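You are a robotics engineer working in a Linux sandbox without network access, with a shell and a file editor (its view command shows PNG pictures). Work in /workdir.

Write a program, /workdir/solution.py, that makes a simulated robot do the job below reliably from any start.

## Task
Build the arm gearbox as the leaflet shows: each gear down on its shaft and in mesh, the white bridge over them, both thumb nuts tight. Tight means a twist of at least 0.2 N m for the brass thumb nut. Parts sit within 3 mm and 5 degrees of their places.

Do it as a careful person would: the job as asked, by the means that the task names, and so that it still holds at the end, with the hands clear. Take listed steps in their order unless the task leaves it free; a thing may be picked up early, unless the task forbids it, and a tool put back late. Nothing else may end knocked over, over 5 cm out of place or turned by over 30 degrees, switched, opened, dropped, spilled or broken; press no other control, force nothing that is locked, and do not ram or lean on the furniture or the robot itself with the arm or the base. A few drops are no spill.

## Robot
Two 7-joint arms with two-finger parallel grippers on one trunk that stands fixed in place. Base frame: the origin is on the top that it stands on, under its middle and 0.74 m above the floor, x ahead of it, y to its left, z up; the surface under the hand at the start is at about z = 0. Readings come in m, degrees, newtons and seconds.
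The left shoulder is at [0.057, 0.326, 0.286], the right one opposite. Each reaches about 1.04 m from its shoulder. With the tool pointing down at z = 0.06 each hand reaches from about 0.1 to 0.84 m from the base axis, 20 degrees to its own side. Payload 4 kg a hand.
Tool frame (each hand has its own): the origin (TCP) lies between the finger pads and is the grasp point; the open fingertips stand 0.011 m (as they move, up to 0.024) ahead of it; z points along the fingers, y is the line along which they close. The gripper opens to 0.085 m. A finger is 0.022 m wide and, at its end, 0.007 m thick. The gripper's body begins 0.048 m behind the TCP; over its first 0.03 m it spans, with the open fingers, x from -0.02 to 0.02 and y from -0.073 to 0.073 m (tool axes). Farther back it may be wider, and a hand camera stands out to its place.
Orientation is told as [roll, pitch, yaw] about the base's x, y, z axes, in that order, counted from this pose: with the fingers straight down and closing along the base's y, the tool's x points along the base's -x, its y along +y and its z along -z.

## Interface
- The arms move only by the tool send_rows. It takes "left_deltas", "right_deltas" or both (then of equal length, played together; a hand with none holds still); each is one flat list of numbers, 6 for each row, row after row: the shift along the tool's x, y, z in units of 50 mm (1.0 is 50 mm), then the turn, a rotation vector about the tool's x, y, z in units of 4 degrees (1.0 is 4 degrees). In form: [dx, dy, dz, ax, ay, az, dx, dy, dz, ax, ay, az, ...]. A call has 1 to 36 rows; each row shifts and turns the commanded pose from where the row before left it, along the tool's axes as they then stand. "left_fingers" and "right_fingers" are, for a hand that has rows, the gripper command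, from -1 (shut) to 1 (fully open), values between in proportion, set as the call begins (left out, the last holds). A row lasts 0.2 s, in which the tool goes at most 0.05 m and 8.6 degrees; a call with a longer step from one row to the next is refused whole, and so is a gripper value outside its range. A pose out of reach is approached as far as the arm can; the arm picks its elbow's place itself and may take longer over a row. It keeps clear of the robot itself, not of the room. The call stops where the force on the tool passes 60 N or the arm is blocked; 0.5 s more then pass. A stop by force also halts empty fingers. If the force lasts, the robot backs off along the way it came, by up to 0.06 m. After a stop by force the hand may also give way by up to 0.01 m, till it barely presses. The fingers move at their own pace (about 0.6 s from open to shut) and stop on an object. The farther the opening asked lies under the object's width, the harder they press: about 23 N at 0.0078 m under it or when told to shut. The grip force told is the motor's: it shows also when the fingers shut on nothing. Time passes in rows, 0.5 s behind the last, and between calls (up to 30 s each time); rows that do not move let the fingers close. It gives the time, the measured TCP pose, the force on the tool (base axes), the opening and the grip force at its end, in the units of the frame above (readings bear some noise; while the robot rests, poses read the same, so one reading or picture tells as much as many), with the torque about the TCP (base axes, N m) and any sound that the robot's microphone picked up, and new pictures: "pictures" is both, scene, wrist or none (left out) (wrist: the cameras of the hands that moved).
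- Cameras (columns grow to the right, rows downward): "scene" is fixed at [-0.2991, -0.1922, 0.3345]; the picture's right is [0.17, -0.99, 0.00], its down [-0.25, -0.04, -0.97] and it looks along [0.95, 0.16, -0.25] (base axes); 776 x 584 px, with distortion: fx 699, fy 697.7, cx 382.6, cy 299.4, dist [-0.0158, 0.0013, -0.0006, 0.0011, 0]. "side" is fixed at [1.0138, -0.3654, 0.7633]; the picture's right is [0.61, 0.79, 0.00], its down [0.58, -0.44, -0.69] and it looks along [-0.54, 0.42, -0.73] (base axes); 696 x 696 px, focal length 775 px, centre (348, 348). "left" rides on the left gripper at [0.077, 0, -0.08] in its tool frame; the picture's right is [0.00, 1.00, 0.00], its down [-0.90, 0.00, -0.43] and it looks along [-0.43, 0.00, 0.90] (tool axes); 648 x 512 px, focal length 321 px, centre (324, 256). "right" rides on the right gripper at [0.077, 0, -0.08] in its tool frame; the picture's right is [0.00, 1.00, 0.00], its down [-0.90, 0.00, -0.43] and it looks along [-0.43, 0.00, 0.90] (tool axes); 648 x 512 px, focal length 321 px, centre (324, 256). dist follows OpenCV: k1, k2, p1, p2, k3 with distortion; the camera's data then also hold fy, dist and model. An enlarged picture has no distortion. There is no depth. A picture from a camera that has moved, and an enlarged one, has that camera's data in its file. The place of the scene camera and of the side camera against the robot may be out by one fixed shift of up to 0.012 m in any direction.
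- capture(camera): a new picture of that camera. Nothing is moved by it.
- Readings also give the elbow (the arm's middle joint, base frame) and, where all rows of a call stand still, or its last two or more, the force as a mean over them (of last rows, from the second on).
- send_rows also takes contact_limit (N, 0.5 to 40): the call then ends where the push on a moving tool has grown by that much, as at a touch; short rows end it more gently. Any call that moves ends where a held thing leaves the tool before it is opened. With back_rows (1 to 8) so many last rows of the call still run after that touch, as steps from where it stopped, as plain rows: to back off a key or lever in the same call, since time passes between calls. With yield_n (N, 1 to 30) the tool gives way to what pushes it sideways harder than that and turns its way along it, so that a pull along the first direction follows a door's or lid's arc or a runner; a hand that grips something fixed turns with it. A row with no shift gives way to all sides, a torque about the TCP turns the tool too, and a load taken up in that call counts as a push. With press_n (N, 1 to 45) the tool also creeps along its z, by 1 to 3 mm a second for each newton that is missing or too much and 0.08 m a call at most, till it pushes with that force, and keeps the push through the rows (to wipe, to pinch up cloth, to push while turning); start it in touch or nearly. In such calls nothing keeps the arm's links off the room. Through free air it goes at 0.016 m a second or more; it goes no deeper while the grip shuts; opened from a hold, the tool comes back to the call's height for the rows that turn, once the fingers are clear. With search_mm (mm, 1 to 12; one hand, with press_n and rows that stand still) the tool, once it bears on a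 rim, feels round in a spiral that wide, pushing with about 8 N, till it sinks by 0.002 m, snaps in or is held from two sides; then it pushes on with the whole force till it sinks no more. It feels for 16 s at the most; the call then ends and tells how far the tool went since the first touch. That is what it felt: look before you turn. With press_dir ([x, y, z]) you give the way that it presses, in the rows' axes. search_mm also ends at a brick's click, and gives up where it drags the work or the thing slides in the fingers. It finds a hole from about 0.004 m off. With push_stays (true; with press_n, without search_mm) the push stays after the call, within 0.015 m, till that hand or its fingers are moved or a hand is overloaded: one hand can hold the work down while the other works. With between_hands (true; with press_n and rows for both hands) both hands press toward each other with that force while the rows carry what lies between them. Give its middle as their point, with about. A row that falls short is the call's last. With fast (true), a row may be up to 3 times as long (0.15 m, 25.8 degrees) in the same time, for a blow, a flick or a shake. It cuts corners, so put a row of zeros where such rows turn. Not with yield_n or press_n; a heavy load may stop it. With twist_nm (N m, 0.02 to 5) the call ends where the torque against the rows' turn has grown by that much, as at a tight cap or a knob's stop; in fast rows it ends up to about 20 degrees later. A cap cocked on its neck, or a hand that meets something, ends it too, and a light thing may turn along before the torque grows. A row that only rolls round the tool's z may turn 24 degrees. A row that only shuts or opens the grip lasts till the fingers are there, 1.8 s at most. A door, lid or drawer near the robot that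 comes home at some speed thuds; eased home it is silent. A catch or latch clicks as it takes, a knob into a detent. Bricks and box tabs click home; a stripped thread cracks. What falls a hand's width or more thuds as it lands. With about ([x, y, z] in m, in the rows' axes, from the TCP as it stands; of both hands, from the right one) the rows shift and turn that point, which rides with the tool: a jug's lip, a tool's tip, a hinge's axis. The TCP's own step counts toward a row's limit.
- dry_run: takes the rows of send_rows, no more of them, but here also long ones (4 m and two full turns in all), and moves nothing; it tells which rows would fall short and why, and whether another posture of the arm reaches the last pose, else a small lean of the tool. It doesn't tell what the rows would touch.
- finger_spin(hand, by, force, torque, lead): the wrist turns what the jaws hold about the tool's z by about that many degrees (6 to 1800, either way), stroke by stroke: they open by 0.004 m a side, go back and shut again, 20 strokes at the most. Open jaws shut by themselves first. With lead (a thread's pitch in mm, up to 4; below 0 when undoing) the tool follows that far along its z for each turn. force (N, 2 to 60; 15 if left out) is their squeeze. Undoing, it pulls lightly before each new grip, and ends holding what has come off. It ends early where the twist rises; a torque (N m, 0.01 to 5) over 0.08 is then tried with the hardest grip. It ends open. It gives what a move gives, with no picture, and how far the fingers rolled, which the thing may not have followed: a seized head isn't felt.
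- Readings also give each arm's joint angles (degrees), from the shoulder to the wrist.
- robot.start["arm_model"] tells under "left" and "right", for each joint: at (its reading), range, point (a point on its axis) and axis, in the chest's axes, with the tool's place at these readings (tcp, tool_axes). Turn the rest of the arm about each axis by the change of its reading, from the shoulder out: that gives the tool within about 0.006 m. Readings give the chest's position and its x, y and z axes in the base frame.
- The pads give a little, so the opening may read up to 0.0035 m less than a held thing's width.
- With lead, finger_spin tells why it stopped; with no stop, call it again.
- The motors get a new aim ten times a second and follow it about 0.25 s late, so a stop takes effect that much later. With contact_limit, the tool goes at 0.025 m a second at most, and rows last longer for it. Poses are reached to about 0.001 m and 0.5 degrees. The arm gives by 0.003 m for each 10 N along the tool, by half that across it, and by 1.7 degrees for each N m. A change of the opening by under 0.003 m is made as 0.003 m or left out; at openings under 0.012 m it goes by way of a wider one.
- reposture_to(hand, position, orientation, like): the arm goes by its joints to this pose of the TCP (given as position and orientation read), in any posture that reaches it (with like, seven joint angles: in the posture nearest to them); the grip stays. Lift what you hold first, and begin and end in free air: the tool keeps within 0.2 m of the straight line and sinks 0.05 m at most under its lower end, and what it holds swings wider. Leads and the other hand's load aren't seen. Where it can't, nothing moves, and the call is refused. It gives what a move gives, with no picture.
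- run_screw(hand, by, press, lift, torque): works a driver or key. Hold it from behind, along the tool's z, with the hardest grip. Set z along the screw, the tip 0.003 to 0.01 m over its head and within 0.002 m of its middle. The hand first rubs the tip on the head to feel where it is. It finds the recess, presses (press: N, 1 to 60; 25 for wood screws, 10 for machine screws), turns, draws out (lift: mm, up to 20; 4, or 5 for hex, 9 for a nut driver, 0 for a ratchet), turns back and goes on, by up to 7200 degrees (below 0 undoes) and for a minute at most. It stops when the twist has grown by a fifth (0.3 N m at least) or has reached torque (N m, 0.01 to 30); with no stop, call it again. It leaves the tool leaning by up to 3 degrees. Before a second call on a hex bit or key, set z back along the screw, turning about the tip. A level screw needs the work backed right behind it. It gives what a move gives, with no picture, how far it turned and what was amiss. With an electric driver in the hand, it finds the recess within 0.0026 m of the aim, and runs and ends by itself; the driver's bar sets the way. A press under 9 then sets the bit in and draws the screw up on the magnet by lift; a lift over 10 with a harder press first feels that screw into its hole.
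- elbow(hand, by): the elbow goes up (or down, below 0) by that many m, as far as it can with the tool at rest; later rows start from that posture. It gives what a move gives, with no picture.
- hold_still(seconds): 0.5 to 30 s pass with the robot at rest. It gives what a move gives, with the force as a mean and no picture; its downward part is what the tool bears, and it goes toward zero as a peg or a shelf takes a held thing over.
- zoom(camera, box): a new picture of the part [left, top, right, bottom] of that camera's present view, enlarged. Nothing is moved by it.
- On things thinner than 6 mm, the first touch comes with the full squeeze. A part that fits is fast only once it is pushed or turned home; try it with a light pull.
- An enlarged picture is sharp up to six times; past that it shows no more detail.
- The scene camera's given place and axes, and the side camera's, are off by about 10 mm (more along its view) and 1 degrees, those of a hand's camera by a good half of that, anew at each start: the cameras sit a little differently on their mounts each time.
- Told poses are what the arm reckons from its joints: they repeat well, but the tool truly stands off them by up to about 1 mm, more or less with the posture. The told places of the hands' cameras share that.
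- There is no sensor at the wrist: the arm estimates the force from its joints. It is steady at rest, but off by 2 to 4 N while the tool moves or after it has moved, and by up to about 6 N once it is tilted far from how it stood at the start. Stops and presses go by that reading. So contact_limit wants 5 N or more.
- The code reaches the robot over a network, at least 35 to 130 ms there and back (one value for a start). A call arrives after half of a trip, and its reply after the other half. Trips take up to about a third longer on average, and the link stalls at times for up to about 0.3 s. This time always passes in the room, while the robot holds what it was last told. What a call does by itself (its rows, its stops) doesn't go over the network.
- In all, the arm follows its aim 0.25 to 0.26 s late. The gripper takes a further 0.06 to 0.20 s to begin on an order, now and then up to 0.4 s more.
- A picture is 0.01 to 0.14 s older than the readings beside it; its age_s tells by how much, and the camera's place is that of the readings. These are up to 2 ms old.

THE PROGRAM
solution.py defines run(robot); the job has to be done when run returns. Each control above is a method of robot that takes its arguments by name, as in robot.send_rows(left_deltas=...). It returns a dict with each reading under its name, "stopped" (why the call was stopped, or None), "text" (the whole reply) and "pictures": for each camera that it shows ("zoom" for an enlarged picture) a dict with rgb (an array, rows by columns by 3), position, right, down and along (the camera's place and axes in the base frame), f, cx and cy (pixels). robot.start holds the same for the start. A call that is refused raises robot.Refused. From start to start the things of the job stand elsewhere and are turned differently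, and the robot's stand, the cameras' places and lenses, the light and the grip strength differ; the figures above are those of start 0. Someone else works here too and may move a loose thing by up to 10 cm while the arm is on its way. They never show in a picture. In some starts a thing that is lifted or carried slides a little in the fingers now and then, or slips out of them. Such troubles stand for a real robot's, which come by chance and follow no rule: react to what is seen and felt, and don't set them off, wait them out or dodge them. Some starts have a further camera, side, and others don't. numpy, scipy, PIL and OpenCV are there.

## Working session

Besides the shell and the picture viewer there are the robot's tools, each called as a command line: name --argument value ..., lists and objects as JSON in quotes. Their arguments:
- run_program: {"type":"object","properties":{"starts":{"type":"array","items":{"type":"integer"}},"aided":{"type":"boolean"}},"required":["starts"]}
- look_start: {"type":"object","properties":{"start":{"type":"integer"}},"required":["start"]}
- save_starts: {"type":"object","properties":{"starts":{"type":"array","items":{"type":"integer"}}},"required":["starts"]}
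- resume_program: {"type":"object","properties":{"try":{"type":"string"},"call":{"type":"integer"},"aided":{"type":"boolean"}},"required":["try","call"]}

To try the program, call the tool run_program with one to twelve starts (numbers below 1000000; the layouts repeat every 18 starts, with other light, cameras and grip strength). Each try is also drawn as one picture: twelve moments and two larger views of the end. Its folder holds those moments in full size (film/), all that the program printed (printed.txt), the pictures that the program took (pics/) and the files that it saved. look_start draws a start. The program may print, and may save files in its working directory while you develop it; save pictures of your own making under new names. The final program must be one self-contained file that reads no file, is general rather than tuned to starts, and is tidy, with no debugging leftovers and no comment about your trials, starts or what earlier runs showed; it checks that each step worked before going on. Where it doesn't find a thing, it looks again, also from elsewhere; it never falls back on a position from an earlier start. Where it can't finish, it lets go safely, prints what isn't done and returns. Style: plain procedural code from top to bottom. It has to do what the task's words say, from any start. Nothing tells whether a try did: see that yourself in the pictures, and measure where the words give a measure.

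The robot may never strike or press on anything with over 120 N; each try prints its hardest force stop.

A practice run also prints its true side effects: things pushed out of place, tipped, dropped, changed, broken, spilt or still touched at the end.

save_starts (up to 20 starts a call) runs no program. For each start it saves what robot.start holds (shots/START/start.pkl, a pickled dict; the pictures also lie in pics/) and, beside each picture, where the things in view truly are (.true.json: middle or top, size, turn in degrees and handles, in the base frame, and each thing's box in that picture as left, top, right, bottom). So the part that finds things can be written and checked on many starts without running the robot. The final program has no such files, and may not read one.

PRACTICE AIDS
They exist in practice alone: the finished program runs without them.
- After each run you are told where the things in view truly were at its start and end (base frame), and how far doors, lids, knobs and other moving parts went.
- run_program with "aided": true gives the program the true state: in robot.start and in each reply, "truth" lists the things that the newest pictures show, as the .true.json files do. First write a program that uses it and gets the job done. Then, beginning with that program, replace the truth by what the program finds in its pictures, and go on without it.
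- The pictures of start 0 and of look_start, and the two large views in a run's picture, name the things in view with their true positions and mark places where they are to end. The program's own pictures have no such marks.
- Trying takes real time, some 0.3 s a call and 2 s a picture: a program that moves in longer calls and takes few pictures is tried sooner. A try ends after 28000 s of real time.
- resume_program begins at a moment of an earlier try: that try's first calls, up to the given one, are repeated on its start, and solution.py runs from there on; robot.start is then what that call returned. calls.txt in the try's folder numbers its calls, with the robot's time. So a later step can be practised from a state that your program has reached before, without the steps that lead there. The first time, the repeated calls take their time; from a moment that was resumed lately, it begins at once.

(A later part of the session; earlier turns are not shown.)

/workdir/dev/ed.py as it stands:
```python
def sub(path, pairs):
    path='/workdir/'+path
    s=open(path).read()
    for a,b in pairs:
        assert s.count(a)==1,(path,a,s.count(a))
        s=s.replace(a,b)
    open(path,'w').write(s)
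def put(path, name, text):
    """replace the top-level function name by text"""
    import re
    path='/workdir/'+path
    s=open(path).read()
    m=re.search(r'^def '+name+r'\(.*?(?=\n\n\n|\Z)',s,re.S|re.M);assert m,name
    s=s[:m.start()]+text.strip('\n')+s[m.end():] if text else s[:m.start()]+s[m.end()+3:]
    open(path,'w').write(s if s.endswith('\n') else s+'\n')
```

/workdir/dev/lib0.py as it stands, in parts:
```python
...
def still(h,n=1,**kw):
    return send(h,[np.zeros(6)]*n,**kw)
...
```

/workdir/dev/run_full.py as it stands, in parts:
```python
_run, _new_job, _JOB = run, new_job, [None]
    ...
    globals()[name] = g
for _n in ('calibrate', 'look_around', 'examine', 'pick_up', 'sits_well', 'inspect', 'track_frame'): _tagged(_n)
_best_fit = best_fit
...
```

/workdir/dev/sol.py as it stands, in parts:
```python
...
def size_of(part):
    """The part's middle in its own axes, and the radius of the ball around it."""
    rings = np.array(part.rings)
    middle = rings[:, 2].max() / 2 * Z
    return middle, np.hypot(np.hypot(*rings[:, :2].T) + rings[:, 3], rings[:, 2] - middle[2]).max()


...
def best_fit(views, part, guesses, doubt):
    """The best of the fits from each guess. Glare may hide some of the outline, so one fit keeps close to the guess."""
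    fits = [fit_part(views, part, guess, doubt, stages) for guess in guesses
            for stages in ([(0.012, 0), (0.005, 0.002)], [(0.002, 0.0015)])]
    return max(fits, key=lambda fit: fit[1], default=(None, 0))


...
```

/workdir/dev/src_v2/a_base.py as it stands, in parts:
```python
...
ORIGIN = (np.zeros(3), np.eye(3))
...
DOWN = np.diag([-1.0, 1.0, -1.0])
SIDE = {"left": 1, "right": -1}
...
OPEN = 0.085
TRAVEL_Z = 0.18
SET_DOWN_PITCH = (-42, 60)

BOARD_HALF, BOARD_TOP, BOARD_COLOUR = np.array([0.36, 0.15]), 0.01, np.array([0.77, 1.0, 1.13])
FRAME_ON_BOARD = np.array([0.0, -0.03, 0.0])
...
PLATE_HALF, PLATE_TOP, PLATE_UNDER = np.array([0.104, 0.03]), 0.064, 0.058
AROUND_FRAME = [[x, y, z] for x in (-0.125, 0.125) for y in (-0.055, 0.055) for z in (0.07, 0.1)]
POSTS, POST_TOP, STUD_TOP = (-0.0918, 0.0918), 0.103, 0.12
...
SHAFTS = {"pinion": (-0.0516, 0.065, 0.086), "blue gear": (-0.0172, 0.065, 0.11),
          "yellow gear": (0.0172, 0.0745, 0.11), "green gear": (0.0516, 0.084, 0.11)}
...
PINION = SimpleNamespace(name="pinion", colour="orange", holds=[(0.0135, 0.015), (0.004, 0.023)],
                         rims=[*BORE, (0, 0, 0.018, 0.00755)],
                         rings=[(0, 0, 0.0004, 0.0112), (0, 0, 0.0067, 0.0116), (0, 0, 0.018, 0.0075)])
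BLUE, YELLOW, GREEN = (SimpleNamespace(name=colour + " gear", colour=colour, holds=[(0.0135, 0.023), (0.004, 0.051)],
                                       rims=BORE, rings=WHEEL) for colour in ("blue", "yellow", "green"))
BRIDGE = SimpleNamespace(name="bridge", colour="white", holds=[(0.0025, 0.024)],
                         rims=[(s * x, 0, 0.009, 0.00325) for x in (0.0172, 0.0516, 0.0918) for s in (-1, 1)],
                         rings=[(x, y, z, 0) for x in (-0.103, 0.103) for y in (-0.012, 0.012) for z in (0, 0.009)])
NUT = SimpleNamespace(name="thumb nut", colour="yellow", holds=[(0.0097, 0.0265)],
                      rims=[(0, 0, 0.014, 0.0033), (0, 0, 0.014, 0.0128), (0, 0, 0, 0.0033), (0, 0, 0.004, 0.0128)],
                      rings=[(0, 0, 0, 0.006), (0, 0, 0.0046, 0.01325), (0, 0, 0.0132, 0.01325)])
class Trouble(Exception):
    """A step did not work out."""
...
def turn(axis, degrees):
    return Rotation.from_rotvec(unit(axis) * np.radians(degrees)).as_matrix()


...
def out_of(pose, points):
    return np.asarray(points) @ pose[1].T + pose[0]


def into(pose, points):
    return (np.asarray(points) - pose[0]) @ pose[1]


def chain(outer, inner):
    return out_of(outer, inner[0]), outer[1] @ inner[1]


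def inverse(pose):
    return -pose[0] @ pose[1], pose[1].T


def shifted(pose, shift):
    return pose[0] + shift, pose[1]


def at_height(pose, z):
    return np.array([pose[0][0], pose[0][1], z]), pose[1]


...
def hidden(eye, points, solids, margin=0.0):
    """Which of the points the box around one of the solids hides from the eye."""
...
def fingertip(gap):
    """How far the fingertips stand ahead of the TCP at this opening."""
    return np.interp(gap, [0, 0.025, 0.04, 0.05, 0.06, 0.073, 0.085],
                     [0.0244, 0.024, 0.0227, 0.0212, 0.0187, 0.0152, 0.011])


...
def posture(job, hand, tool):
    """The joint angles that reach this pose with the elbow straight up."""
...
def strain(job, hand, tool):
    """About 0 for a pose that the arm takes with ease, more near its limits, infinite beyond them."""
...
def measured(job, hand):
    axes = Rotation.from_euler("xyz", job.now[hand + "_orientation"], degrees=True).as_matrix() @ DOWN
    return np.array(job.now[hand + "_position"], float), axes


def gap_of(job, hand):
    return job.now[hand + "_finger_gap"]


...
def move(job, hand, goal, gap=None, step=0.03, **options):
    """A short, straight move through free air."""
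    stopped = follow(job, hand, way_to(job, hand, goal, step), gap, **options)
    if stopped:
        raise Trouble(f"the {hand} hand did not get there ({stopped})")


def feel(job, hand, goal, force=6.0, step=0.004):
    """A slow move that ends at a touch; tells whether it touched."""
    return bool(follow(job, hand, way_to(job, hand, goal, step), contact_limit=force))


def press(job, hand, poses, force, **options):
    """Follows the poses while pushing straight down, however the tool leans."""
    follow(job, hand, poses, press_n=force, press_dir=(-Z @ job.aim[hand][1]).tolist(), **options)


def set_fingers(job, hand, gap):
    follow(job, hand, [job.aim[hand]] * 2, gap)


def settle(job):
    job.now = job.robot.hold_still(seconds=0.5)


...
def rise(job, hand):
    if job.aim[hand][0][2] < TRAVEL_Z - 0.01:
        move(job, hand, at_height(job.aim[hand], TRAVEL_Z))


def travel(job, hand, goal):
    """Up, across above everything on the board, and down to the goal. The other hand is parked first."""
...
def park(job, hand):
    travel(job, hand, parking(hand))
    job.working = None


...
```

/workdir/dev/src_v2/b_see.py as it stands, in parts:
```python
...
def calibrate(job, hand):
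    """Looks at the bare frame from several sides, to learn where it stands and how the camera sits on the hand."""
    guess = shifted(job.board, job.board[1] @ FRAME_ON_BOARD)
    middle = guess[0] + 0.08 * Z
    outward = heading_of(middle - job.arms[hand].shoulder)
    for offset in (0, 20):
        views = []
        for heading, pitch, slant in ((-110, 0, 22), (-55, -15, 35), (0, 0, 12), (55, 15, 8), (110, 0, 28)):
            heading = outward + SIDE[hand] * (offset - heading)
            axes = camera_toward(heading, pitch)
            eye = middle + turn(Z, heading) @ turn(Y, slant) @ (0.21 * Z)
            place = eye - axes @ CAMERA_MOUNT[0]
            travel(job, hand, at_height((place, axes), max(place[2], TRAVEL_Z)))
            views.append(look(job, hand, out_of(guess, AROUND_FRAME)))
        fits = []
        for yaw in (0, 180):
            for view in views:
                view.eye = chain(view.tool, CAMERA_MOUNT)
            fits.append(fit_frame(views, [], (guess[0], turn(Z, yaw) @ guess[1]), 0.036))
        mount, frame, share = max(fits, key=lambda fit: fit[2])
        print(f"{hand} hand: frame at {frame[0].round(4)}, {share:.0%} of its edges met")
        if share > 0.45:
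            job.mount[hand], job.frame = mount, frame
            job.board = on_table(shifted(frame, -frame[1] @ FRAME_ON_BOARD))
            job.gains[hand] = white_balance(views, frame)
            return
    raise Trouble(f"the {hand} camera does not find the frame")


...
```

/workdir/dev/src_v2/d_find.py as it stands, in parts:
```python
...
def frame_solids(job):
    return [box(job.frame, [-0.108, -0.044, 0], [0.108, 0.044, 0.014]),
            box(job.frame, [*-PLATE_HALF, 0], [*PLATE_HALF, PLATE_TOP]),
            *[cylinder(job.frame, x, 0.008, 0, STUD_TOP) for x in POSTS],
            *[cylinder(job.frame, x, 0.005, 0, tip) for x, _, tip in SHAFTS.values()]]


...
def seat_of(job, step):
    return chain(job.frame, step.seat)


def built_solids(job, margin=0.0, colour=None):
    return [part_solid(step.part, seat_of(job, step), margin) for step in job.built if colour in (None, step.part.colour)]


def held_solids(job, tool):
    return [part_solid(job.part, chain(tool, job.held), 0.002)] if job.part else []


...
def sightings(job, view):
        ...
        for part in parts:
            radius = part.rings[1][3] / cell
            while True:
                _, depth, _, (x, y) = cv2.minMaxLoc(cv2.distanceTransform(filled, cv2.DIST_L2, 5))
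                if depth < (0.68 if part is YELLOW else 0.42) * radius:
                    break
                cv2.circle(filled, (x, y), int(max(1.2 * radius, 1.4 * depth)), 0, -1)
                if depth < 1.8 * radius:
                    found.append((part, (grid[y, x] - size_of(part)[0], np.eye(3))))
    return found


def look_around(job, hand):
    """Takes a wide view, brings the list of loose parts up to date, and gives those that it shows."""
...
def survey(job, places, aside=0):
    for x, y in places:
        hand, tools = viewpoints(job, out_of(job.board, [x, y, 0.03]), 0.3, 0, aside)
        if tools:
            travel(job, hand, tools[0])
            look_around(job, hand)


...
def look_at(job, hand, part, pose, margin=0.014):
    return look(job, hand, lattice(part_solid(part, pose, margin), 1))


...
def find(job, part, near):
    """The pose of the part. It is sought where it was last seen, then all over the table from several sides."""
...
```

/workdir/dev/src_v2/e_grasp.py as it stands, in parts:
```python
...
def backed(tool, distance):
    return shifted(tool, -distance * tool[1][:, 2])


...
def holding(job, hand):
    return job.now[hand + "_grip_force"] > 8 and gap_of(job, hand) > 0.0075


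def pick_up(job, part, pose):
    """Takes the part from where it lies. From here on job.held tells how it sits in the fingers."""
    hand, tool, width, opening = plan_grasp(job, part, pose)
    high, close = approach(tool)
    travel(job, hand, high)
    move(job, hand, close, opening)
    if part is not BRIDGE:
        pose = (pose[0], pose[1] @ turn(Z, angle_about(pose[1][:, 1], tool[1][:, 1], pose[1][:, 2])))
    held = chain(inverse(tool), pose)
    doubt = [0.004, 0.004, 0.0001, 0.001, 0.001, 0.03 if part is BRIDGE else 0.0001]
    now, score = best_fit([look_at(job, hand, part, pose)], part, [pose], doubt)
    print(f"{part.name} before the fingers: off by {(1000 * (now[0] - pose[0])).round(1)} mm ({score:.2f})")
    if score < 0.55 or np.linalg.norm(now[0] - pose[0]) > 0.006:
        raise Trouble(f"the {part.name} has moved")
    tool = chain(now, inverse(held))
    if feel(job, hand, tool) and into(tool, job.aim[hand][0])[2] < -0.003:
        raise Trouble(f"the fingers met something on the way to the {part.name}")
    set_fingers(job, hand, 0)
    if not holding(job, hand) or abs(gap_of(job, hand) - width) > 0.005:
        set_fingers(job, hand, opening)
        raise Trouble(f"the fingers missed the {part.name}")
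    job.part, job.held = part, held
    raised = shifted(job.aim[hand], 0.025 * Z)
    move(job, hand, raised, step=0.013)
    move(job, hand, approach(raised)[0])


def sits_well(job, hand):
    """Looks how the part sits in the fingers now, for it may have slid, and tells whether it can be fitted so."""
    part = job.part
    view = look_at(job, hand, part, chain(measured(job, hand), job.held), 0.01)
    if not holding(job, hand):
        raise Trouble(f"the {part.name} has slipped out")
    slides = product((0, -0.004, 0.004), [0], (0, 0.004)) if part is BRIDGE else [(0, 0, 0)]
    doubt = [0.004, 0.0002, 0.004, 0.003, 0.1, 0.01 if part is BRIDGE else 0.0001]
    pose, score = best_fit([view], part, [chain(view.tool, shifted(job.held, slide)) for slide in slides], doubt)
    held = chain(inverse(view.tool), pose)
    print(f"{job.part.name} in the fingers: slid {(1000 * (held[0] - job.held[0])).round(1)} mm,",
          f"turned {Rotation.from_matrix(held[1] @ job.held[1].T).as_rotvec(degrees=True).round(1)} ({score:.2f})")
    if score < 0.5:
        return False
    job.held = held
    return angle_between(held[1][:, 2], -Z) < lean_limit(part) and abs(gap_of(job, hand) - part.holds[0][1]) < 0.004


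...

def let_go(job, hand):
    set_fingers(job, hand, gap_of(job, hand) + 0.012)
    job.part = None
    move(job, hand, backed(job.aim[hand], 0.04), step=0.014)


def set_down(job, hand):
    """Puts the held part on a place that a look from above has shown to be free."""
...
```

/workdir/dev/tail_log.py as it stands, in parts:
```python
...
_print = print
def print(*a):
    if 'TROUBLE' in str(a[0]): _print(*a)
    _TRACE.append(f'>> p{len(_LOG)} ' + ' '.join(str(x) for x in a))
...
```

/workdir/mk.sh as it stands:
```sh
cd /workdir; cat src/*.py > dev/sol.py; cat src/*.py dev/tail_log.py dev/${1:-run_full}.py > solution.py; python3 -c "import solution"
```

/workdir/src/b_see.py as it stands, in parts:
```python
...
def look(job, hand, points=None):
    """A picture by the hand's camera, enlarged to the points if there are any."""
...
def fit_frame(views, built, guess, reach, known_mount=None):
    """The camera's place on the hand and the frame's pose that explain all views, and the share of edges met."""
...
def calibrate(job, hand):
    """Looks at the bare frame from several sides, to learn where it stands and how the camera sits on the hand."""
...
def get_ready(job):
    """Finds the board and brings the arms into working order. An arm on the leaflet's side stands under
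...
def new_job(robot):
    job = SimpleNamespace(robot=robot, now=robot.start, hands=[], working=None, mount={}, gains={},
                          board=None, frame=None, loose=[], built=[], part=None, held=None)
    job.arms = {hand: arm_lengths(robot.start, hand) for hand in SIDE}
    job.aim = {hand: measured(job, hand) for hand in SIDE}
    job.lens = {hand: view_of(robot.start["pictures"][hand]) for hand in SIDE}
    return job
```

```bash
cd /workdir && cat > src/f_build.py <<'EOF'


# ---------------------------------------------------------------- building

def tool_for(job, hand, step, height):
    """The tool's pose that holds the part upright at this height over its seat. The fingers stand across
    the frame, or for a nut so that the wrist has a long way to turn."""
    spins = range(0, 360, 15) if step.part is NUT else (0, 180)
    tools = [chain(chain(seat_of(job, step), (height * Z, turn(Z, spin))), inverse(job.held)) for spin in spins]
    twist = -75 * SIDE[hand] if step.part is NUT else posture(job, hand, job.aim[hand])[6]
    return min(tools, key=lambda tool: strain(job, hand, tool) + abs(posture(job, hand, tool)[6] - twist) / 60)


def held_over_seat(job, hand, step):
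    """How high the held part is over its seat."""
    if not holding(job, hand):
        raise Trouble(f"the {step.part.name} has slipped out")
    print(f"{step.part.name} held at {(1000 * into(seat_of(job, step), out_of(measured(job, hand), job.held[0]))).round(1)}")
    return into(seat_of(job, step), out_of(measured(job, hand), job.held[0]))[2]


def track_frame(job, hand, step):
    """Looks where the frame is now, for it stands loose on the board. If need be it looks again from elsewhere."""
    axes, built = tool_for(job, hand, step, 0)[1], job.built + [step] * (job.part is None)
    for aside, distance, reach in ((0.045 * (job.part is BRIDGE), 0.12, 0.009), (-0.055, 0.13, 0.024),
                                   (0.07, 0.22, 0.105)):
        place = out_of(job.frame, [0, aside, PLATE_TOP]) - axes @ [0.032, 0, distance]
        travel(job, hand, at_height((place, axes), max(place[2], TRAVEL_Z)))
        view = look(job, hand, out_of(job.frame, AROUND_FRAME) if reach < 0.03 else None)
        view.screens += held_solids(job, view.tool)
        _, frame, share = fit_frame([view], built, job.frame, reach, job.mount[hand])
        print(f"frame moved {(1000 * into(job.frame, frame[0])).round(1)} mm,",
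              f"{Rotation.from_matrix(job.frame[1].T @ frame[1]).as_rotvec(degrees=True)[2]:.1f} ({share:.2f})")
        if share > 0.45:
            job.frame = frame
            return
    raise Trouble("the frame is not to be seen")


def slip_on(job, hand, step):
    """Brings the held part over its shaft or studs and lowers it, feeling for the hole if it lands on the tip."""
    name, tip = step.part.name, step.tip
    on = tip - (0.0012 if step.part is NUT else 0.003)
    track_frame(job, hand, step)
    travel(job, hand, tool_for(job, hand, step, tip + 0.025))
    if not sits_well(job, hand):
        raise Trouble(f"the {name} has slid in the fingers")
    step.begun = True
    move(job, hand, tool_for(job, hand, step, tip + 0.012), step=0.008)
    feel(job, hand, tool_for(job, hand, step, -0.002), step=0.002)
    if held_over_seat(job, hand, step) > on:
        press(job, hand, [job.aim[hand]] * 2, 7, search_mm=3)
    if held_over_seat(job, hand, step) > on:
        # A nut takes hold of its stud by a mere push, so what resists a light pull is on.
        settle(job)
        here = job.aim[hand]
        if not feel(job, hand, shifted(here, 0.012 * Z), 7, 0.001):
            raise Trouble(f"the {name} did not go on")
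        feel(job, hand, here, step=0.002)
    job.part = None


def twirl(job, hand, angles, **options):
    """Turns the held part about its own axis through these angles, under a light push."""
    pose = chain(job.aim[hand], job.held)
    press(job, hand, [chain((pose[0], turn(Z, angle) @ pose[1]), inverse(job.held)) for angle in angles], 6, **options)


def push_home(job, hand, step):
    """Turns a gear to and fro until its teeth drop between its neighbour's. The bridge is only wiggled."""
    for degrees in (0, 0.4, 0.8) if step.part is BRIDGE else (9, 16, 24):
        if held_over_seat(job, hand, step) > 0.002:
            twirl(job, hand, degrees * np.sin(np.linspace(0, 2 * np.pi, 21)))


def spin_down(job, hand):
    """Spins the nut between the fingers, and tells whether its twist rose to more than is asked for."""
    job.now = job.robot.finger_spin(hand=hand, by=900, force=15, torque=1.25 * TIGHT, lead=1000 * THREAD_PITCH)
    job.aim[hand] = measured(job, hand)
    return any(word in (job.now["stopped"] or "") for word in ("twist", "turns too hard"))


def square_grip(part):
    """How a part sits in the fingers when it is taken squarely from above."""
    height, width = part.holds[0]
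    return (fingertip(width) + height - 0.0055) * Z, DOWN


def look_over(job, hand, step):
    """The part's pose as it is seen from over its seat, or None if it is not there."""
    part, job.held = step.part, square_grip(step.part)
    track_frame(job, hand, step)
    travel(job, hand, tool_for(job, hand, step, step.tip + 0.03))
    seat = seat_of(job, step)
    view = look_at(job, hand, part, shifted(seat, 0.004 * Z))
    heights = np.arange(0, 0.018, 0.004) if part is BRIDGE else (0, 0.007)
    doubt = [0.0003, 0.0003, 0.005, 0.003, 0.03 if part is BRIDGE else 0.003, 0.003]
    pose, score = best_fit([view], part, [shifted(seat, height * Z) for height in heights], doubt)
    print(f"{step.part.name} inspected: {(1000 * into(seat, pose[0])).round(1)} mm ({score:.2f})")
    return pose if score > 0.5 and height_over_seat(job, step, pose) is not None else None


def height_over_seat(job, step, pose):
    """How far a part at this pose still has to sink, or None if it is not on its shaft or studs."""
    seat, points = seat_of(job, step), np.array(step.part.rings)[:, :3]
    if pose[1][:, 0] @ seat[1][:, 0] < 0:
        pose = (pose[0], pose[1] @ turn(Z, 180))
    off = into(seat, out_of(pose, points)) - points
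    return off[:, 2].max() if np.abs(off[:, :2]).max() < 0.003 and off[:, 2].max() > -0.005 else None


def take_in_place(job, hand, step, height):
    width, job.held = step.part.holds[0][1], square_grip(step.part)
    travel(job, hand, tool_for(job, hand, step, step.tip + 0.03))
    move(job, hand, tool_for(job, hand, step, height + 0.02), width + 0.014, step=0.01)
    feel(job, hand, tool_for(job, hand, step, height))
    set_fingers(job, hand, 0)
    if not holding(job, hand) or abs(gap_of(job, hand) - width) > 0.004:
        raise Trouble(f"the fingers missed the {step.part.name}")


def put_on(job, hand, step):
    """Fits the held part. One that lay askew, has slid or will not go on is stood up, to be taken anew."""
    job.tries += 1
    if job.tries > 2 or not sits_well(job, hand):
        set_down(job, hand)
        return
    slip_on(job, hand, step)
    if step.part is NUT:
        twirl(job, hand, np.linspace(0, -150, 21))
    else:
        push_home(job, hand, step)
    let_go(job, hand)


def advance(job, step):
    """Does the next thing that the part needs, and tells whether it was seen on its seat."""
    if job.part:
        put_on(job, job.working, step)
        return False
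    pose = step.begun and look_over(job, job.working, step) or find(job, step.part, seat_of(job, step)[0])
    height = height_over_seat(job, step, pose)
    if height is None:
        pick_up(job, step.part, pose)
    elif height > 0.0025:
        take_in_place(job, job.working, step, height)
        if step.part is NUT:
            spin_down(job, job.working)
        else:
            push_home(job, job.working, step)
        let_go(job, job.working)
    return height is not None and height <= 0.0025


def tighten(job, step):
    """Spins a nut until it stands firm, and tells whether it did. Long, slow strokes then pull it tighter still."""
    hand = job.working
    track_frame(job, hand, step)
    take_in_place(job, hand, step, 0.001)
    firm = spin_down(job, hand)
    let_go(job, hand)
    track_frame(job, hand, step)
    take_in_place(job, hand, step, 0)
    for _ in range(2):
        twirl(job, hand, np.linspace(0, -75, 26), twist_nm=2.25 * TIGHT)
    let_go(job, hand)
    return firm


def recover(job):
    """After a mishap: frees the fingers unless they still carry the part, lifts the hand and looks around."""
    hand = job.working
    settle(job)
    job.aim[hand] = measured(job, hand)
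    if job.part is None or not holding(job, hand):
        job.part = None
        if job.now[hand + "_grip_force"] > 3:
            set_fingers(job, hand, max(0.03, gap_of(job, hand) + 0.012))
    rise(job, hand)
    if job.part is None:
        set_fingers(job, hand, OPEN)
        look_around(job, hand)


def persist(job, action, subject, rounds):
    """Repeats the action until it tells of success, and tells whether it did."""
    mishap = False
    for _ in range(rounds):
        try:
            if mishap and job.working:
                recover(job)
            mishap = False
            if action(job, subject):
                return True
        except (Trouble, job.robot.Refused) as trouble:
            print("TROUBLE", trouble)
            mishap = True
    return False


def steps():
    gears = [(part, *SHAFTS[part.name]) for part in (PINION, BLUE, YELLOW, GREEN)]
    rest = [(BRIDGE, 0, POST_TOP, STUD_TOP)] + [(NUT, x, POST_TOP + 0.009, STUD_TOP) for x in POSTS]
    return [SimpleNamespace(part=part, seat=shifted(ORIGIN, [x, 0, height]), tip=tip - height, begun=False)
            for part, x, height, tip in gears + rest]


def work(job):
    get_ready(job)
    for hand in job.hands:
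        calibrate(job, hand)
    survey(job, [(0.22, 0), (0, 0.09), (-0.22, 0)])
    for step in steps():
        if not persist(job, advance, step, 30):
            raise Trouble(f"the {step.part.name} could not be fitted")
        job.built.append(step)
        print(f"The {step.part.name} is in place.")
    firm = [persist(job, tighten, step, 4) for step in 2 * job.built[-2:]]
    if not all(firm[2:]):
        raise Trouble("a thumb nut still turns")


def withdraw(job, hand):
    """Sets down what the hand still carries and takes it out of the way."""
    recover(job)
    if job.part:
        set_down(job, hand)
    park(job, hand)
    return True


def run(robot):
    job = new_job(robot)
    try:
        work(job)
        print("The gearbox is built and both thumb nuts are tight.")
    except (Trouble, robot.Refused) as trouble:
        missing = [f"fitting the {step.part.name}" for step in steps()[len(job.built):]]
        print(f"Not finished, because {trouble}. Not done: {', '.join([*missing, 'tightening the thumb nuts'])}.")
    if job.working and not persist(job, withdraw, job.working, 3):
        print("The hand could not be parked.")
EOF
cat > /tmp/e1.py <<'EOF'
import sys; sys.path.insert(0,'/workdir/dev')
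from ed import *
sub('src/a_base.py',[('SET_DOWN_PITCH = (-42, 60)\n','SET_DOWN_PITCH = (-42, 60)\nTIGHT, THREAD_PITCH = 0.2, 0.001\n')])
put('src/a_base.py','on_table','')
put('src/e_grasp.py','let_go','''
def let_go(job, hand):
    job.part = None
    set_fingers(job, hand, gap_of(job, hand) + 0.012)
    job.aim[hand] = measured(job, hand)
    move(job, hand, backed(job.aim[hand], 0.04), step=0.014)
''')
sub('src/e_grasp.py',[('job.part, job.held = part, held','job.part, job.held, job.tries = part, held, 0'),
('doubt = [0.004, 0.0002, 0.004, 0.003, 0.1,','doubt = [0.004, 0.0003, 0.004, 0.02, 0.1,')])
sub('src/b_see.py',[('part=None, held=None)','part=None, held=None, tries=0)')])
sub('src/d_find.py',[('''                    found.append((part, (grid[y, x] - size_of(part)[0], np.eye(3))))
''','''                    # What shows in front of the frame lies on it.
                    sight = np.linspace(grid[y, x], view.eye[0], 50)
                    place = sight[np.argmin(hidden(view.eye[0], sight, frame_solids(job) + built_solids(job), -0.003))]
                    found.append((part, (place - size_of(part)[0], np.eye(3))))
''')])
sub('dev/tail_log.py',[("'inspect', 'track_frame'","'look_over', 'track_frame'"),("if 'TROUBLE' in str(a[0]): _print(*a)","if str(a[0]).startswith(('TROUBLE', 'Not fin', 'The hand', 'The gearbox')): _print(f'[{_JOB[0].robot.n}]', *a)")])
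EOF
python3 /tmp/e1.py && sh mk.sh && head -c 300 src/e_grasp.py | cat -A | head -5; tail -c 100 src/e_grasp.py | cat -A
```

```text
tep=0.003)$
    job.loose.append((job.part, chain(job.aim[hand], job.held)))$
    let_go(job, hand)$
$
$Traceback (most recent call last):
  File "/tmp/e1.py", line 21, in <module>
    sub('dev/tail_log.py',[("'inspect', 'track_frame'","'look_over', 'track_frame'"),("if 'TROUBLE' in str(a[0]): _print(*a)","if str(a[0]).startswith(('TROUBLE', 'Not fin', 'The hand', 'The gearbox')): _print(f'[{_JOB[0].robot.n}]', *a)")])
    ~~~^^^^^^^^^^^^^^^^^^^^^^^^^^^^^^^^^^^^^^^^^^^^^^^^^^^^^^^^^^^^^^^^^^^^^^^^^^^^^^^^^^^^^^^^^^^^^^^^^^^^^^^^^^^^^^^^^^^^^^^^^^^^^^^^^^^^^^^^^^^^^^^^^^^^^^^^^^^^^^^^^^^^^^^^^^^^^^^^^^^^^^^^^^^^^^^^^^^^^^^^^^^^^^^^^^^^^^^^^^^^^^^^^^^^^^^^^^
  File "/workdir/dev/ed.py", line 5, in sub
    assert s.count(a)==1,(path,a,s.count(a))
           ^^^^^^^^^^^^^
AssertionError: ('/workdir/dev/tail_log.py', "'inspect', 'track_frame'", 0)
```

```bash
cd /workdir && grep -n "_tagged" dev/*.py; wc -l dev/tail_log.py dev/run_full.py; cat > /tmp/e1.py <<'EOF'
import sys; sys.path.insert(0,'/workdir/dev')
from ed import *
sub('dev/run_full.py',[("'inspect', 'track_frame'","'look_over', 'track_frame'")])
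sub('dev/tail_log.py',[("if 'TROUBLE' in str(a[0]): _print(*a)","if str(a[0]).startswith(('TROUBLE', 'Not fin', 'The hand', 'The gearbox')): _print(f'[{_JOB[0].robot.n}]', *a)")])
EOF
python3 /tmp/e1.py; for f in src/*.py; do echo $f; head -c 20 $f | cat -A | head -3; echo; tail -c 12 $f | cat -A; done
```

```text
dev/run_full.py:4:def _tagged(name):
dev/run_full.py:11:for _n in ('calibrate', 'look_around', 'examine', 'pick_up', 'sits_well', 'inspect', 'track_frame'): _tagged(_n)
  33 dev/tail_log.py
  26 dev/run_full.py
  59 total
src/a_base.py
"""Builds the arm ge
, joints)$
$
$
src/b_see.py
# ------------------
eturn job$
$
$
src/c_fit.py
# ------------------
urn poses$
$
$
src/d_find.py
# ------------------
be seen")$
$
$
src/e_grasp.py
# ------------------
ob, hand)$
$
$
src/f_build.py
$
$
# ----------------
e parked.")$
```

```bash
cd /workdir && sed -i '1,2d' src/f_build.py && sh mk.sh
```

```text
(no output)
```

run_program --starts '[0,2,4,5,6,7,8,9]' --aided true

```text
start 0: the program ran to its end; ended at 1192 s after 541 calls; force stops 0; side effects: none; picture: runs/023_start0/film.png
truly, at the start (base frame, m): motor pinion middle [0.699, -0.119, 0.019], turned 94.0 degrees; blue double gear middle [0.422, -0.127, 0.019], turned -27.0 degrees; yellow double gear middle [0.575, 0.124, 0.019], turned -127.0 degrees; output gear middle [0.186, -0.048, 0.019], turned -31.0 degrees; shaft bridge middle [0.755, 0.07, 0.025], turned 0.0 degrees; brass thumb nut middle [0.406, 0.077, 0.017], turned -105.0 degrees; brass thumb nut middle [0.285, 0.07, 0.017], turned 0.0 degrees; gearbox leaflet middle [0.527, 0.304, 0.133], turned 2.0 degrees; gearbox frame middle [0.53, -0.03, 0.065], turned 0.0 degrees; gearbox board middle [0.53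, 0.0, 0.01], turned 0.0 degrees
truly, at the end (base frame, m): motor pinion middle [0.478, -0.03, 0.074], turned 104.0 degrees; blue double gear middle [0.513, -0.031, 0.074], turned -57.0 degrees; yellow double gear middle [0.547, -0.031, 0.084], turned 175.0 degrees; output gear middle [0.581, -0.032, 0.093], turned -90.0 degrees; shaft bridge middle [0.53, -0.031, 0.107], turned -1.0 degrees; brass thumb nut middle [0.438, -0.03, 0.119], turned -122.0 degrees; brass thumb nut middle [0.622, -0.032, 0.119], turned -19.0 degrees; gearbox leaflet middle [0.527, 0.304, 0.133], turned 2.0 degrees
[261] TROUBLE the thumb nut has moved
[534] The gearbox is built and both thumb nuts are tight.

start 2: the program ran to its end; ended at 1243 s after 620 calls; force stops 0; side effects: none; picture: runs/023_start2/film.png
truly, at the start (base frame, m): motor pinion middle [0.269, -0.257, 0.019], turned 124.0 degrees; blue double gear middle [0.259, 0.215, 0.019], turned 85.0 degrees; yellow double gear middle [0.415, -0.048, 0.019], turned -178.0 degrees; output gear middle [0.385, 0.239, 0.019], turned 135.0 degrees; shaft bridge middle [0.42, -0.305, 0.025], turned -90.0 degrees; brass thumb nut middle [0.472, -0.015, 0.017], turned -179.0 degrees; brass thumb nut middle [0.478, 0.167, 0.017], turned -92.0 degrees; gearbox leaflet middle [0.65, -0.068, 0.133], turned -92.0 degrees; gearbox frame middle [0.32, -0.08, 0.065], turned -90.0 degrees; gearbox board middle [0.35, -0.08, 0.01], turned -90.0 degrees
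truly, at the end (base frame, m): motor pinion middle [0.317, -0.03, 0.074], turned -138.0 degrees; blue double gear middle [0.317, -0.064, 0.074], turned 21.0 degrees; yellow double gear middle [0.317, -0.098, 0.084], turned 134.0 degrees; output gear middle [0.317, -0.133, 0.093], turned 56.0 degrees; shaft bridge middle [0.317, -0.081, 0.107], turned -90.0 degrees; brass thumb nut middle [0.317, 0.011, 0.119], turned 179.0 degrees; brass thumb nut middle [0.318, -0.173, 0.119], turned -118.0 degrees; gearbox frame middle [0.317, -0.081, 0.065], turned -90.0 degrees; gearbox board middle [0.35, -0.08, 0.01], turned -90.0 degrees
[120] TROUBLE the blue gear has slipped out
[271] TROUBLE the right hand did not get there (stopped in row 1 (right hand): the held thing left the tool; the commanded pose is now the measured one)
[336] TROUBLE the right hand did not get there (stopped in row 4 (right hand): the held thing left the tool; the commanded pose is now the measured one)
[358] TROUBLE the right hand did not get there (stopped in row 2 (right hand): the held thing left the tool; the commanded pose is now the measured one)
[472] TROUBLE the left hand did not get there (the hand fell short)
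[612] The gearbox is built and both thumb nuts are tight.

start 4: the program ran to its end; ended at 1106 s after 534 calls; force stops 0; side effects: none; picture: runs/023_start4/film.png
truly, at the start (base frame, m): motor pinion middle [0.66, -0.171, 0.009], turned -74.0 degrees; blue double gear middle [0.558, -0.127, 0.019], turned -147.0 degrees; yellow double gear middle [0.595, 0.064, 0.019], turned 105.0 degrees; output gear middle [0.188, 0.068, 0.019], turned 160.0 degrees; shaft bridge middle [0.755, 0.07, 0.025], turned 0.0 degrees; brass thumb nut middle [0.532, 0.077, 0.017], turned -167.0 degrees; brass thumb nut middle [0.298, 0.141, 0.017], turned 11.0 degrees; gearbox frame middle [0.53, -0.03, 0.065], turned 0.0 degrees; gearbox board middle [0.53, 0.0, 0.01], turned 0.0 degrees; gearbox leaflet middle [0.513, 0.301, 0.133], turned 3.0 degrees
truly, at the end (base frame, m): motor pinion middle [0.479, -0.029, 0.074], turned -106.0 degrees; blue double gear middle [0.513, -0.03, 0.074], turned -151.0 degrees; yellow double gear middle [0.548, -0.031, 0.084], turned 60.0 degrees; output gear middle [0.582, -0.031, 0.093], turned 80.0 degrees; shaft bridge middle [0.53, -0.03, 0.107], turned -1.0 degrees; brass thumb nut middle [0.439, -0.029, 0.119], turned -159.0 degrees; brass thumb nut middle [0.623, -0.032, 0.119], turned 19.0 degrees; gearbox leaflet middle [0.513, 0.301, 0.133], turned 3.0 degrees
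[47] TROUBLE the pinion has moved
[499] TROUBLE the right hand did not get there (the hand fell short)
[527] The gearbox is built and both thumb nuts are tight.

start 5: the program ran to its end; ended at 991 s after 495 calls; force stops 0; side effects: none; picture: runs/023_start5/film.png
truly, at the start (base frame, m): motor pinion middle [0.692, -0.167, 0.009], turned 80.0 degrees; blue double gear middle [0.389, -0.145, 0.019], turned 147.0 degrees; yellow double gear middle [0.685, 0.017, 0.019], turned 98.0 degrees; output gear middle [0.203, 0.083, 0.019], turned 97.0 degrees; shaft bridge middle [0.755, 0.07, 0.025], turned 0.0 degrees; brass thumb nut middle [0.518, 0.047, 0.017], turned 91.0 degrees; brass thumb nut middle [0.269, 0.141, 0.017], turned 79.0 degrees; gearbox leaflet middle [0.531, 0.305, 0.133], turned -3.0 degrees; gearbox frame middle [0.53, -0.03, 0.065], turned 0.0 degrees; gearbox board middle [0.53, 0.0, 0.01], turned 0.0 degrees
truly, at the end (base frame, m): motor pinion middle [0.479, -0.03, 0.074], turned 125.0 degrees; blue double gear middle [0.514, -0.03, 0.074], turned 68.0 degrees; yellow double gear middle [0.548, -0.03, 0.084], turned 135.0 degrees; output gear middle [0.582, -0.03, 0.093], turned 19.0 degrees; shaft bridge middle [0.531, -0.03, 0.107], turned 0.0 degrees; brass thumb nut middle [0.439, -0.029, 0.119], turned 93.0 degrees; brass thumb nut middle [0.623, -0.03, 0.119], turned 111.0 degrees; gearbox leaflet middle [0.531, 0.305, 0.133], turned -3.0 degrees
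[488] The gearbox is built and both thumb nuts are tight.

start 6: the program ran to its end; ended at 1162 s after 565 calls; force stops 0; side effects: none; picture: runs/023_start6/film.png
truly, at the start (base frame, m): motor pinion middle [0.138, -0.069, 0.014], turned -14.0 degrees; blue double gear middle [0.157, 0.164, 0.019], turned 69.0 degrees; yellow double gear middle [0.4, -0.075, 0.019], turned -32.0 degrees; output gear middle [0.351, 0.262, 0.019], turned 92.0 degrees; shaft bridge middle [0.37, -0.305, 0.025], turned -90.0 degrees; brass thumb nut middle [0.344, -0.165, 0.017], turned 3.0 degrees; brass thumb nut middle [0.46, 0.167, 0.01], turned -48.0 degrees; gearbox leaflet middle [0.606, -0.021, 0.133], turned -88.0 degrees; gearbox frame middle [0.27, -0.08, 0.065], turned -90.0 degrees; gearbox board middle [0.3, -0.08, 0.01], turned -90.0 degrees
truly, at the end (base frame, m): motor pinion middle [0.27, -0.028, 0.074], turned -26.0 degrees; blue double gear middle [0.27, -0.062, 0.074], turned 32.0 degrees; yellow double gear middle [0.27, -0.097, 0.084], turned -80.0 degrees; output gear middle [0.27, -0.131, 0.093], turned 25.0 degrees; shaft bridge middle [0.27, -0.08, 0.107], turned -90.0 degrees; brass thumb nut middle [0.271, 0.012, 0.119], turned 108.0 degrees; brass thumb nut middle [0.27, -0.172, 0.119], turned 91.0 degrees; blue t-shirt middle [0.317, 0.657, 0.032], its own corners (two of the hem, then the upper outer ends) [[0.295, 0.631, 0.001], [0.304, 0.694, 0.001], [0.294, 0.747, 0.001], [0.356, 0.622, 0.001]], the middle of its top edge [0.328, 0.677, 0.058], 18% lying open; gearbox frame middle [0.27, -0.08, 0.065], turned -90.0 degrees; gearbox board middle [0.3, -0.08, 0.01], turned -90.0 degrees
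[206] TROUBLE the left hand did not get there (the hand fell short)
[416] TROUBLE the left hand did not get there (the hand fell short)
[557] The gearbox is built and both thumb nuts are tight.

start 7: the program ran to its end; ended at 18 s after 4 calls; force stops 0; side effects: none; picture: runs/023_start7/film.png
truly, at the start (base frame, m): motor pinion middle [0.275, -0.328, 0.019], turned -80.0 degrees; blue double gear middle [0.185, 0.107, 0.015], turned -129.0 degrees; yellow double gear middle [0.33, -0.22, 0.019], turned -90.0 degrees; output gear middle [0.291, 0.298, 0.019], turned 160.0 degrees; shaft bridge middle [0.42, -0.255, 0.025], turned -90.0 degrees; brass thumb nut middle [0.435, 0.03, 0.017], turned 177.0 degrees; brass thumb nut middle [0.49, 0.227, 0.017], turned 167.0 degrees; gearbox leaflet middle [0.661, 0.07, 0.133], turned -91.0 degrees; gearbox frame middle [0.32, -0.03, 0.065], turned -90.0 degrees; gearbox board middle [0.35, -0.03, 0.01], turned -90.0 degrees
truly, at the end (base frame, m): motor pinion middle [0.275, -0.328, 0.019], turned -80.0 degrees; blue double gear middle [0.185, 0.107, 0.015], turned -129.0 degrees; yellow double gear middle [0.33, -0.22, 0.019], turned -90.0 degrees; output gear middle [0.291, 0.298, 0.019], turned 160.0 degrees; shaft bridge middle [0.42, -0.255, 0.025], turned -90.0 degrees; brass thumb nut middle [0.435, 0.03, 0.017], turned 177.0 degrees; brass thumb nut middle [0.49, 0.227, 0.017], turned 167.0 degrees; gearbox frame middle [0.32, -0.03, 0.065], turned -90.0 degrees; gearbox board middle [0.35, -0.03, 0.01], turned -90.0 degrees
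CRASH TypeError("'NoneType' object is not subscriptable") ['work', 'persist', 'advance', 'seat_of', 'chain', 'out_of']

start 8: the program ran to its end; ended at 1115 s after 559 calls; force stops 0; side effects: none; picture: runs/023_start8/film.png
truly, at the start (base frame, m): motor pinion middle [0.265, -0.351, 0.013], turned -146.0 degrees; blue double gear middle [0.178, -0.055, 0.014], turned -176.0 degrees; yellow double gear middle [0.425, 0.137, 0.019], turned 39.0 degrees; output gear middle [0.432, 0.35, 0.019], turned 26.0 degrees; shaft bridge middle [0.42, -0.205, 0.025], turned -90.0 degrees; brass thumb nut middle [0.435, -0.011, 0.017], turned 164.0 degrees; brass thumb nut middle [0.456, 0.273, 0.017], turned -105.0 degrees; gearbox frame middle [0.32, 0.02, 0.065], turned -90.0 degrees; gearbox board middle [0.35, 0.02, 0.01], turned -90.0 degrees; gearbox leaflet middle [0.658, -0.011, 0.133], turned -87.0 degrees
truly, at the end (base frame, m): motor pinion middle [0.32, 0.072, 0.074], turned -97.0 degrees; blue double gear middle [0.32, 0.037, 0.074], turned 166.0 degrees; yellow double gear middle [0.32, 0.003, 0.084], turned 116.0 degrees; output gear middle [0.321, -0.031, 0.093], turned -68.0 degrees; shaft bridge middle [0.32, 0.02, 0.107], turned -90.0 degrees; brass thumb nut middle [0.32, 0.112, 0.119], turned -135.0 degrees; brass thumb nut middle [0.321, -0.072, 0.119], turned -117.0 degrees
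[552] The gearbox is built and both thumb nuts are tight.

start 9: the program ran to its end; ended at 1184 s after 594 calls; force stops 0; side effects: none; picture: runs/023_start9/film.png
truly, at the start (base frame, m): motor pinion middle [0.197, -0.186, 0.019], turned 68.0 degrees; blue double gear middle [0.177, -0.088, 0.019], turned -6.0 degrees; yellow double gear middle [0.378, -0.068, 0.019], turned -166.0 degrees; output gear middle [0.244, 0.301, 0.019], turned -9.0 degrees; shaft bridge middle [0.37, -0.255, 0.025], turned -90.0 degrees; brass thumb nut middle [0.46, 0.05, 0.011], turned 27.0 degrees; brass thumb nut middle [0.441, 0.218, 0.017], turned -55.0 degrees; gearbox frame middle [0.27, -0.03, 0.065], turned -90.0 degrees; gearbox leaflet middle [0.605, 0.01, 0.133], turned -87.0 degrees; gearbox board middle [0.3, -0.03, 0.01], turned -90.0 degrees
truly, at the end (base frame, m): motor pinion middle [0.27, 0.022, 0.074], turned -76.0 degrees; blue double gear middle [0.27, -0.012, 0.074], turned -78.0 degrees; yellow double gear middle [0.27, -0.046, 0.084], turned -96.0 degrees; output gear middle [0.271, -0.081, 0.093], turned -84.0 degrees; shaft bridge middle [0.27, -0.029, 0.107], turned -90.0 degrees; brass thumb nut middle [0.269, 0.063, 0.119], turned -137.0 degrees; brass thumb nut middle [0.271, -0.121, 0.119], turned -47.0 degrees; blue t-shirt middle [0.316, 0.707, 0.032], its own corners (two of the hem, then the upper outer ends) [[0.295, 0.681, 0.001], [0.303, 0.744, 0.001], [0.294, 0.797, 0.001], [0.355, 0.672, 0.001]], the middle of its top edge [0.328, 0.727, 0.058], 18% lying open
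[586] The gearbox is built and both thumb nuts are tight.
```

```bash
cd /workdir/dev && cat t_board.py && time python3 t_board.py 2>&1 | tail -60
```

```text
import pickle,json,glob,time,sys
from sol import *
for s in sorted(int(d.split('/')[-1]) for d in glob.glob('/workdir/shots/*')):
    d=pickle.load(open(f'/workdir/shots/{s}/start.pkl','rb'))
    t=[t for f in glob.glob(f'/workdir/shots/{s}/pics/*.true.json') for t in json.load(open(f))['things'] if t['name']=='gearbox board'][0]
    out=[]
    for cams in (list(d['pictures']),['scene','left','right']):
        b=find_board([view_of(d['pictures'][c]) for c in cams])
        out.append(None if b is None else (((b[0]-t['centre'])[:2]*1000).round().tolist(),round(wrap(heading_of(b[1][:,0])-t['yaw']))))
    print(s,len(d['pictures']),out)
0 4 [([-5.0, 0.0], 0), ([-10.0, 0.0], 0)]
1 4 [([-5.0, 5.0], 0), ([0.0, 20.0], 0)]
2 4 [([-5.0, -10.0], 0), ([-5.0, -30.0], 0)]
3 4 [([0.0, 0.0], 0), ([0.0, -5.0], 0)]
4 4 [([15.0, 0.0], 0), ([15.0, 5.0], 0)]
5 4 [([5.0, 5.0], 0), ([-5.0, 0.0], 0)]
6 4 [([-0.0, 0.0], 0), ([5.0, 10.0], 0)]
7 4 [([-10.0, 5.0], 180), ([-10.0, 10.0], 180)]
8 4 [([0.0, 5.0], 0), ([5.0, 5.0], 0)]
9 4 [([-0.0, 10.0], 0), ([-0.0, 10.0], 0)]
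10 4 [([-15.0, 0.0], 0), ([-15.0, 0.0], 0)]
11 4 [([0.0, 5.0], 0), ([0.0, 0.0], 0)]
12 4 [([-4.0, 9.0], -2), ([-10.0, 5.0], 0)]
13 4 [([-5.0, 0.0], 0), ([-5.0, -5.0], 0)]
14 4 [([0.0, 5.0], 0), ([5.0, 0.0], 0)]
15 4 [([-5.0, -10.0], 0), ([-9.0, -4.0], 2)]
16 4 [([-5.0, 0.0], 0), ([-31.0, 6.0], -2)]
17 4 [([-5.0, 0.0], 0), ([-15.0, 0.0], 0)]
18 4 [([0.0, 0.0], 0), ([5.0, 0.0], 0)]
19 4 [([0.0, -15.0], 0), ([5.0, -15.0], 0)]
22 4 [([-5.0, 0.0], 0), ([0.0, -5.0], 0)]
23 4 [([10.0, 0.0], 0), ([15.0, 0.0], 0)]
28 4 [([15.0, 5.0], 0), ([15.0, 5.0], 0)]
29 4 [([5.0, -5.0], 0), ([5.0, -5.0], 0)]
30 4 [([0.0, 0.0], 0), ([-5.0, 5.0], 0)]
36 4 [([5.0, 5.0], 0), ([10.0, 5.0], 0)]
37 4 [([0.0, 0.0], 0), ([-10.0, -25.0], 0)]
39 4 [([-5.0, 5.0], 0), ([-10.0, 10.0], 0)]
40 4 [([0.0, -10.0], 0), ([0.0, -5.0], 0)]
41 4 [([15.0, 5.0], 0), ([15.0, 10.0], 0)]
46 4 [([-5.0, 10.0], 0), ([0.0, 5.0], 0)]
47 4 [([-5.0, 5.0], 0), ([5.0, 5.0], 0)]
54 4 [([-10.0, -5.0], 0), ([-15.0, 0.0], 0)]
55 4 [([0.0, -5.0], 0), ([-15.0, -15.0], 0)]
57 4 [([-5.0, -15.0], 0), ([8.0, -10.0], 2)]
58 4 [([-5.0, 0.0], 0), ([-10.0, 5.0], 0)]
59 4 [([0.0, 10.0], 0), ([15.0, 7.0], -2)]
60 4 [([-5.0, -5.0], 0), ([-5.0, -5.0], 0)]
64 4 [([0.0, 5.0], 0), ([5.0, 10.0], 0)]
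65 4 [([10.0, 0.0], 0), ([10.0, 0.0], 0)]
72 4 [([5.0, -5.0], 0), ([0.0, 0.0], 0)]
76 4 [([-5.0, 0.0], 0), ([-20.0, -5.0], 0)]
77 4 [([-5.0, 5.0], 0), ([5.0, -5.0], 0)]
82 4 [([0.0, -5.0], 0), ([0.0, -5.0], 0)]
83 4 [([5.0, 0.0], 0), ([5.0, 0.0], 0)]
101 4 [([0.0, 10.0], 0), ([20.0, 10.0], 0)]
118 4 [([5.0, 0.0], 0), ([5.0, 0.0], 0)]
139 4 [([-0.0, 0.0], 0), ([-5.0, 0.0], 0)]
150 4 [([15.0, -10.0], 0), ([15.0, -15.0], 0)]
173 4 [([10.0, 10.0], 0), ([10.0, 10.0], 0)]
real	1m1.991s
user	1m1.213s
sys	0m0.670s
```

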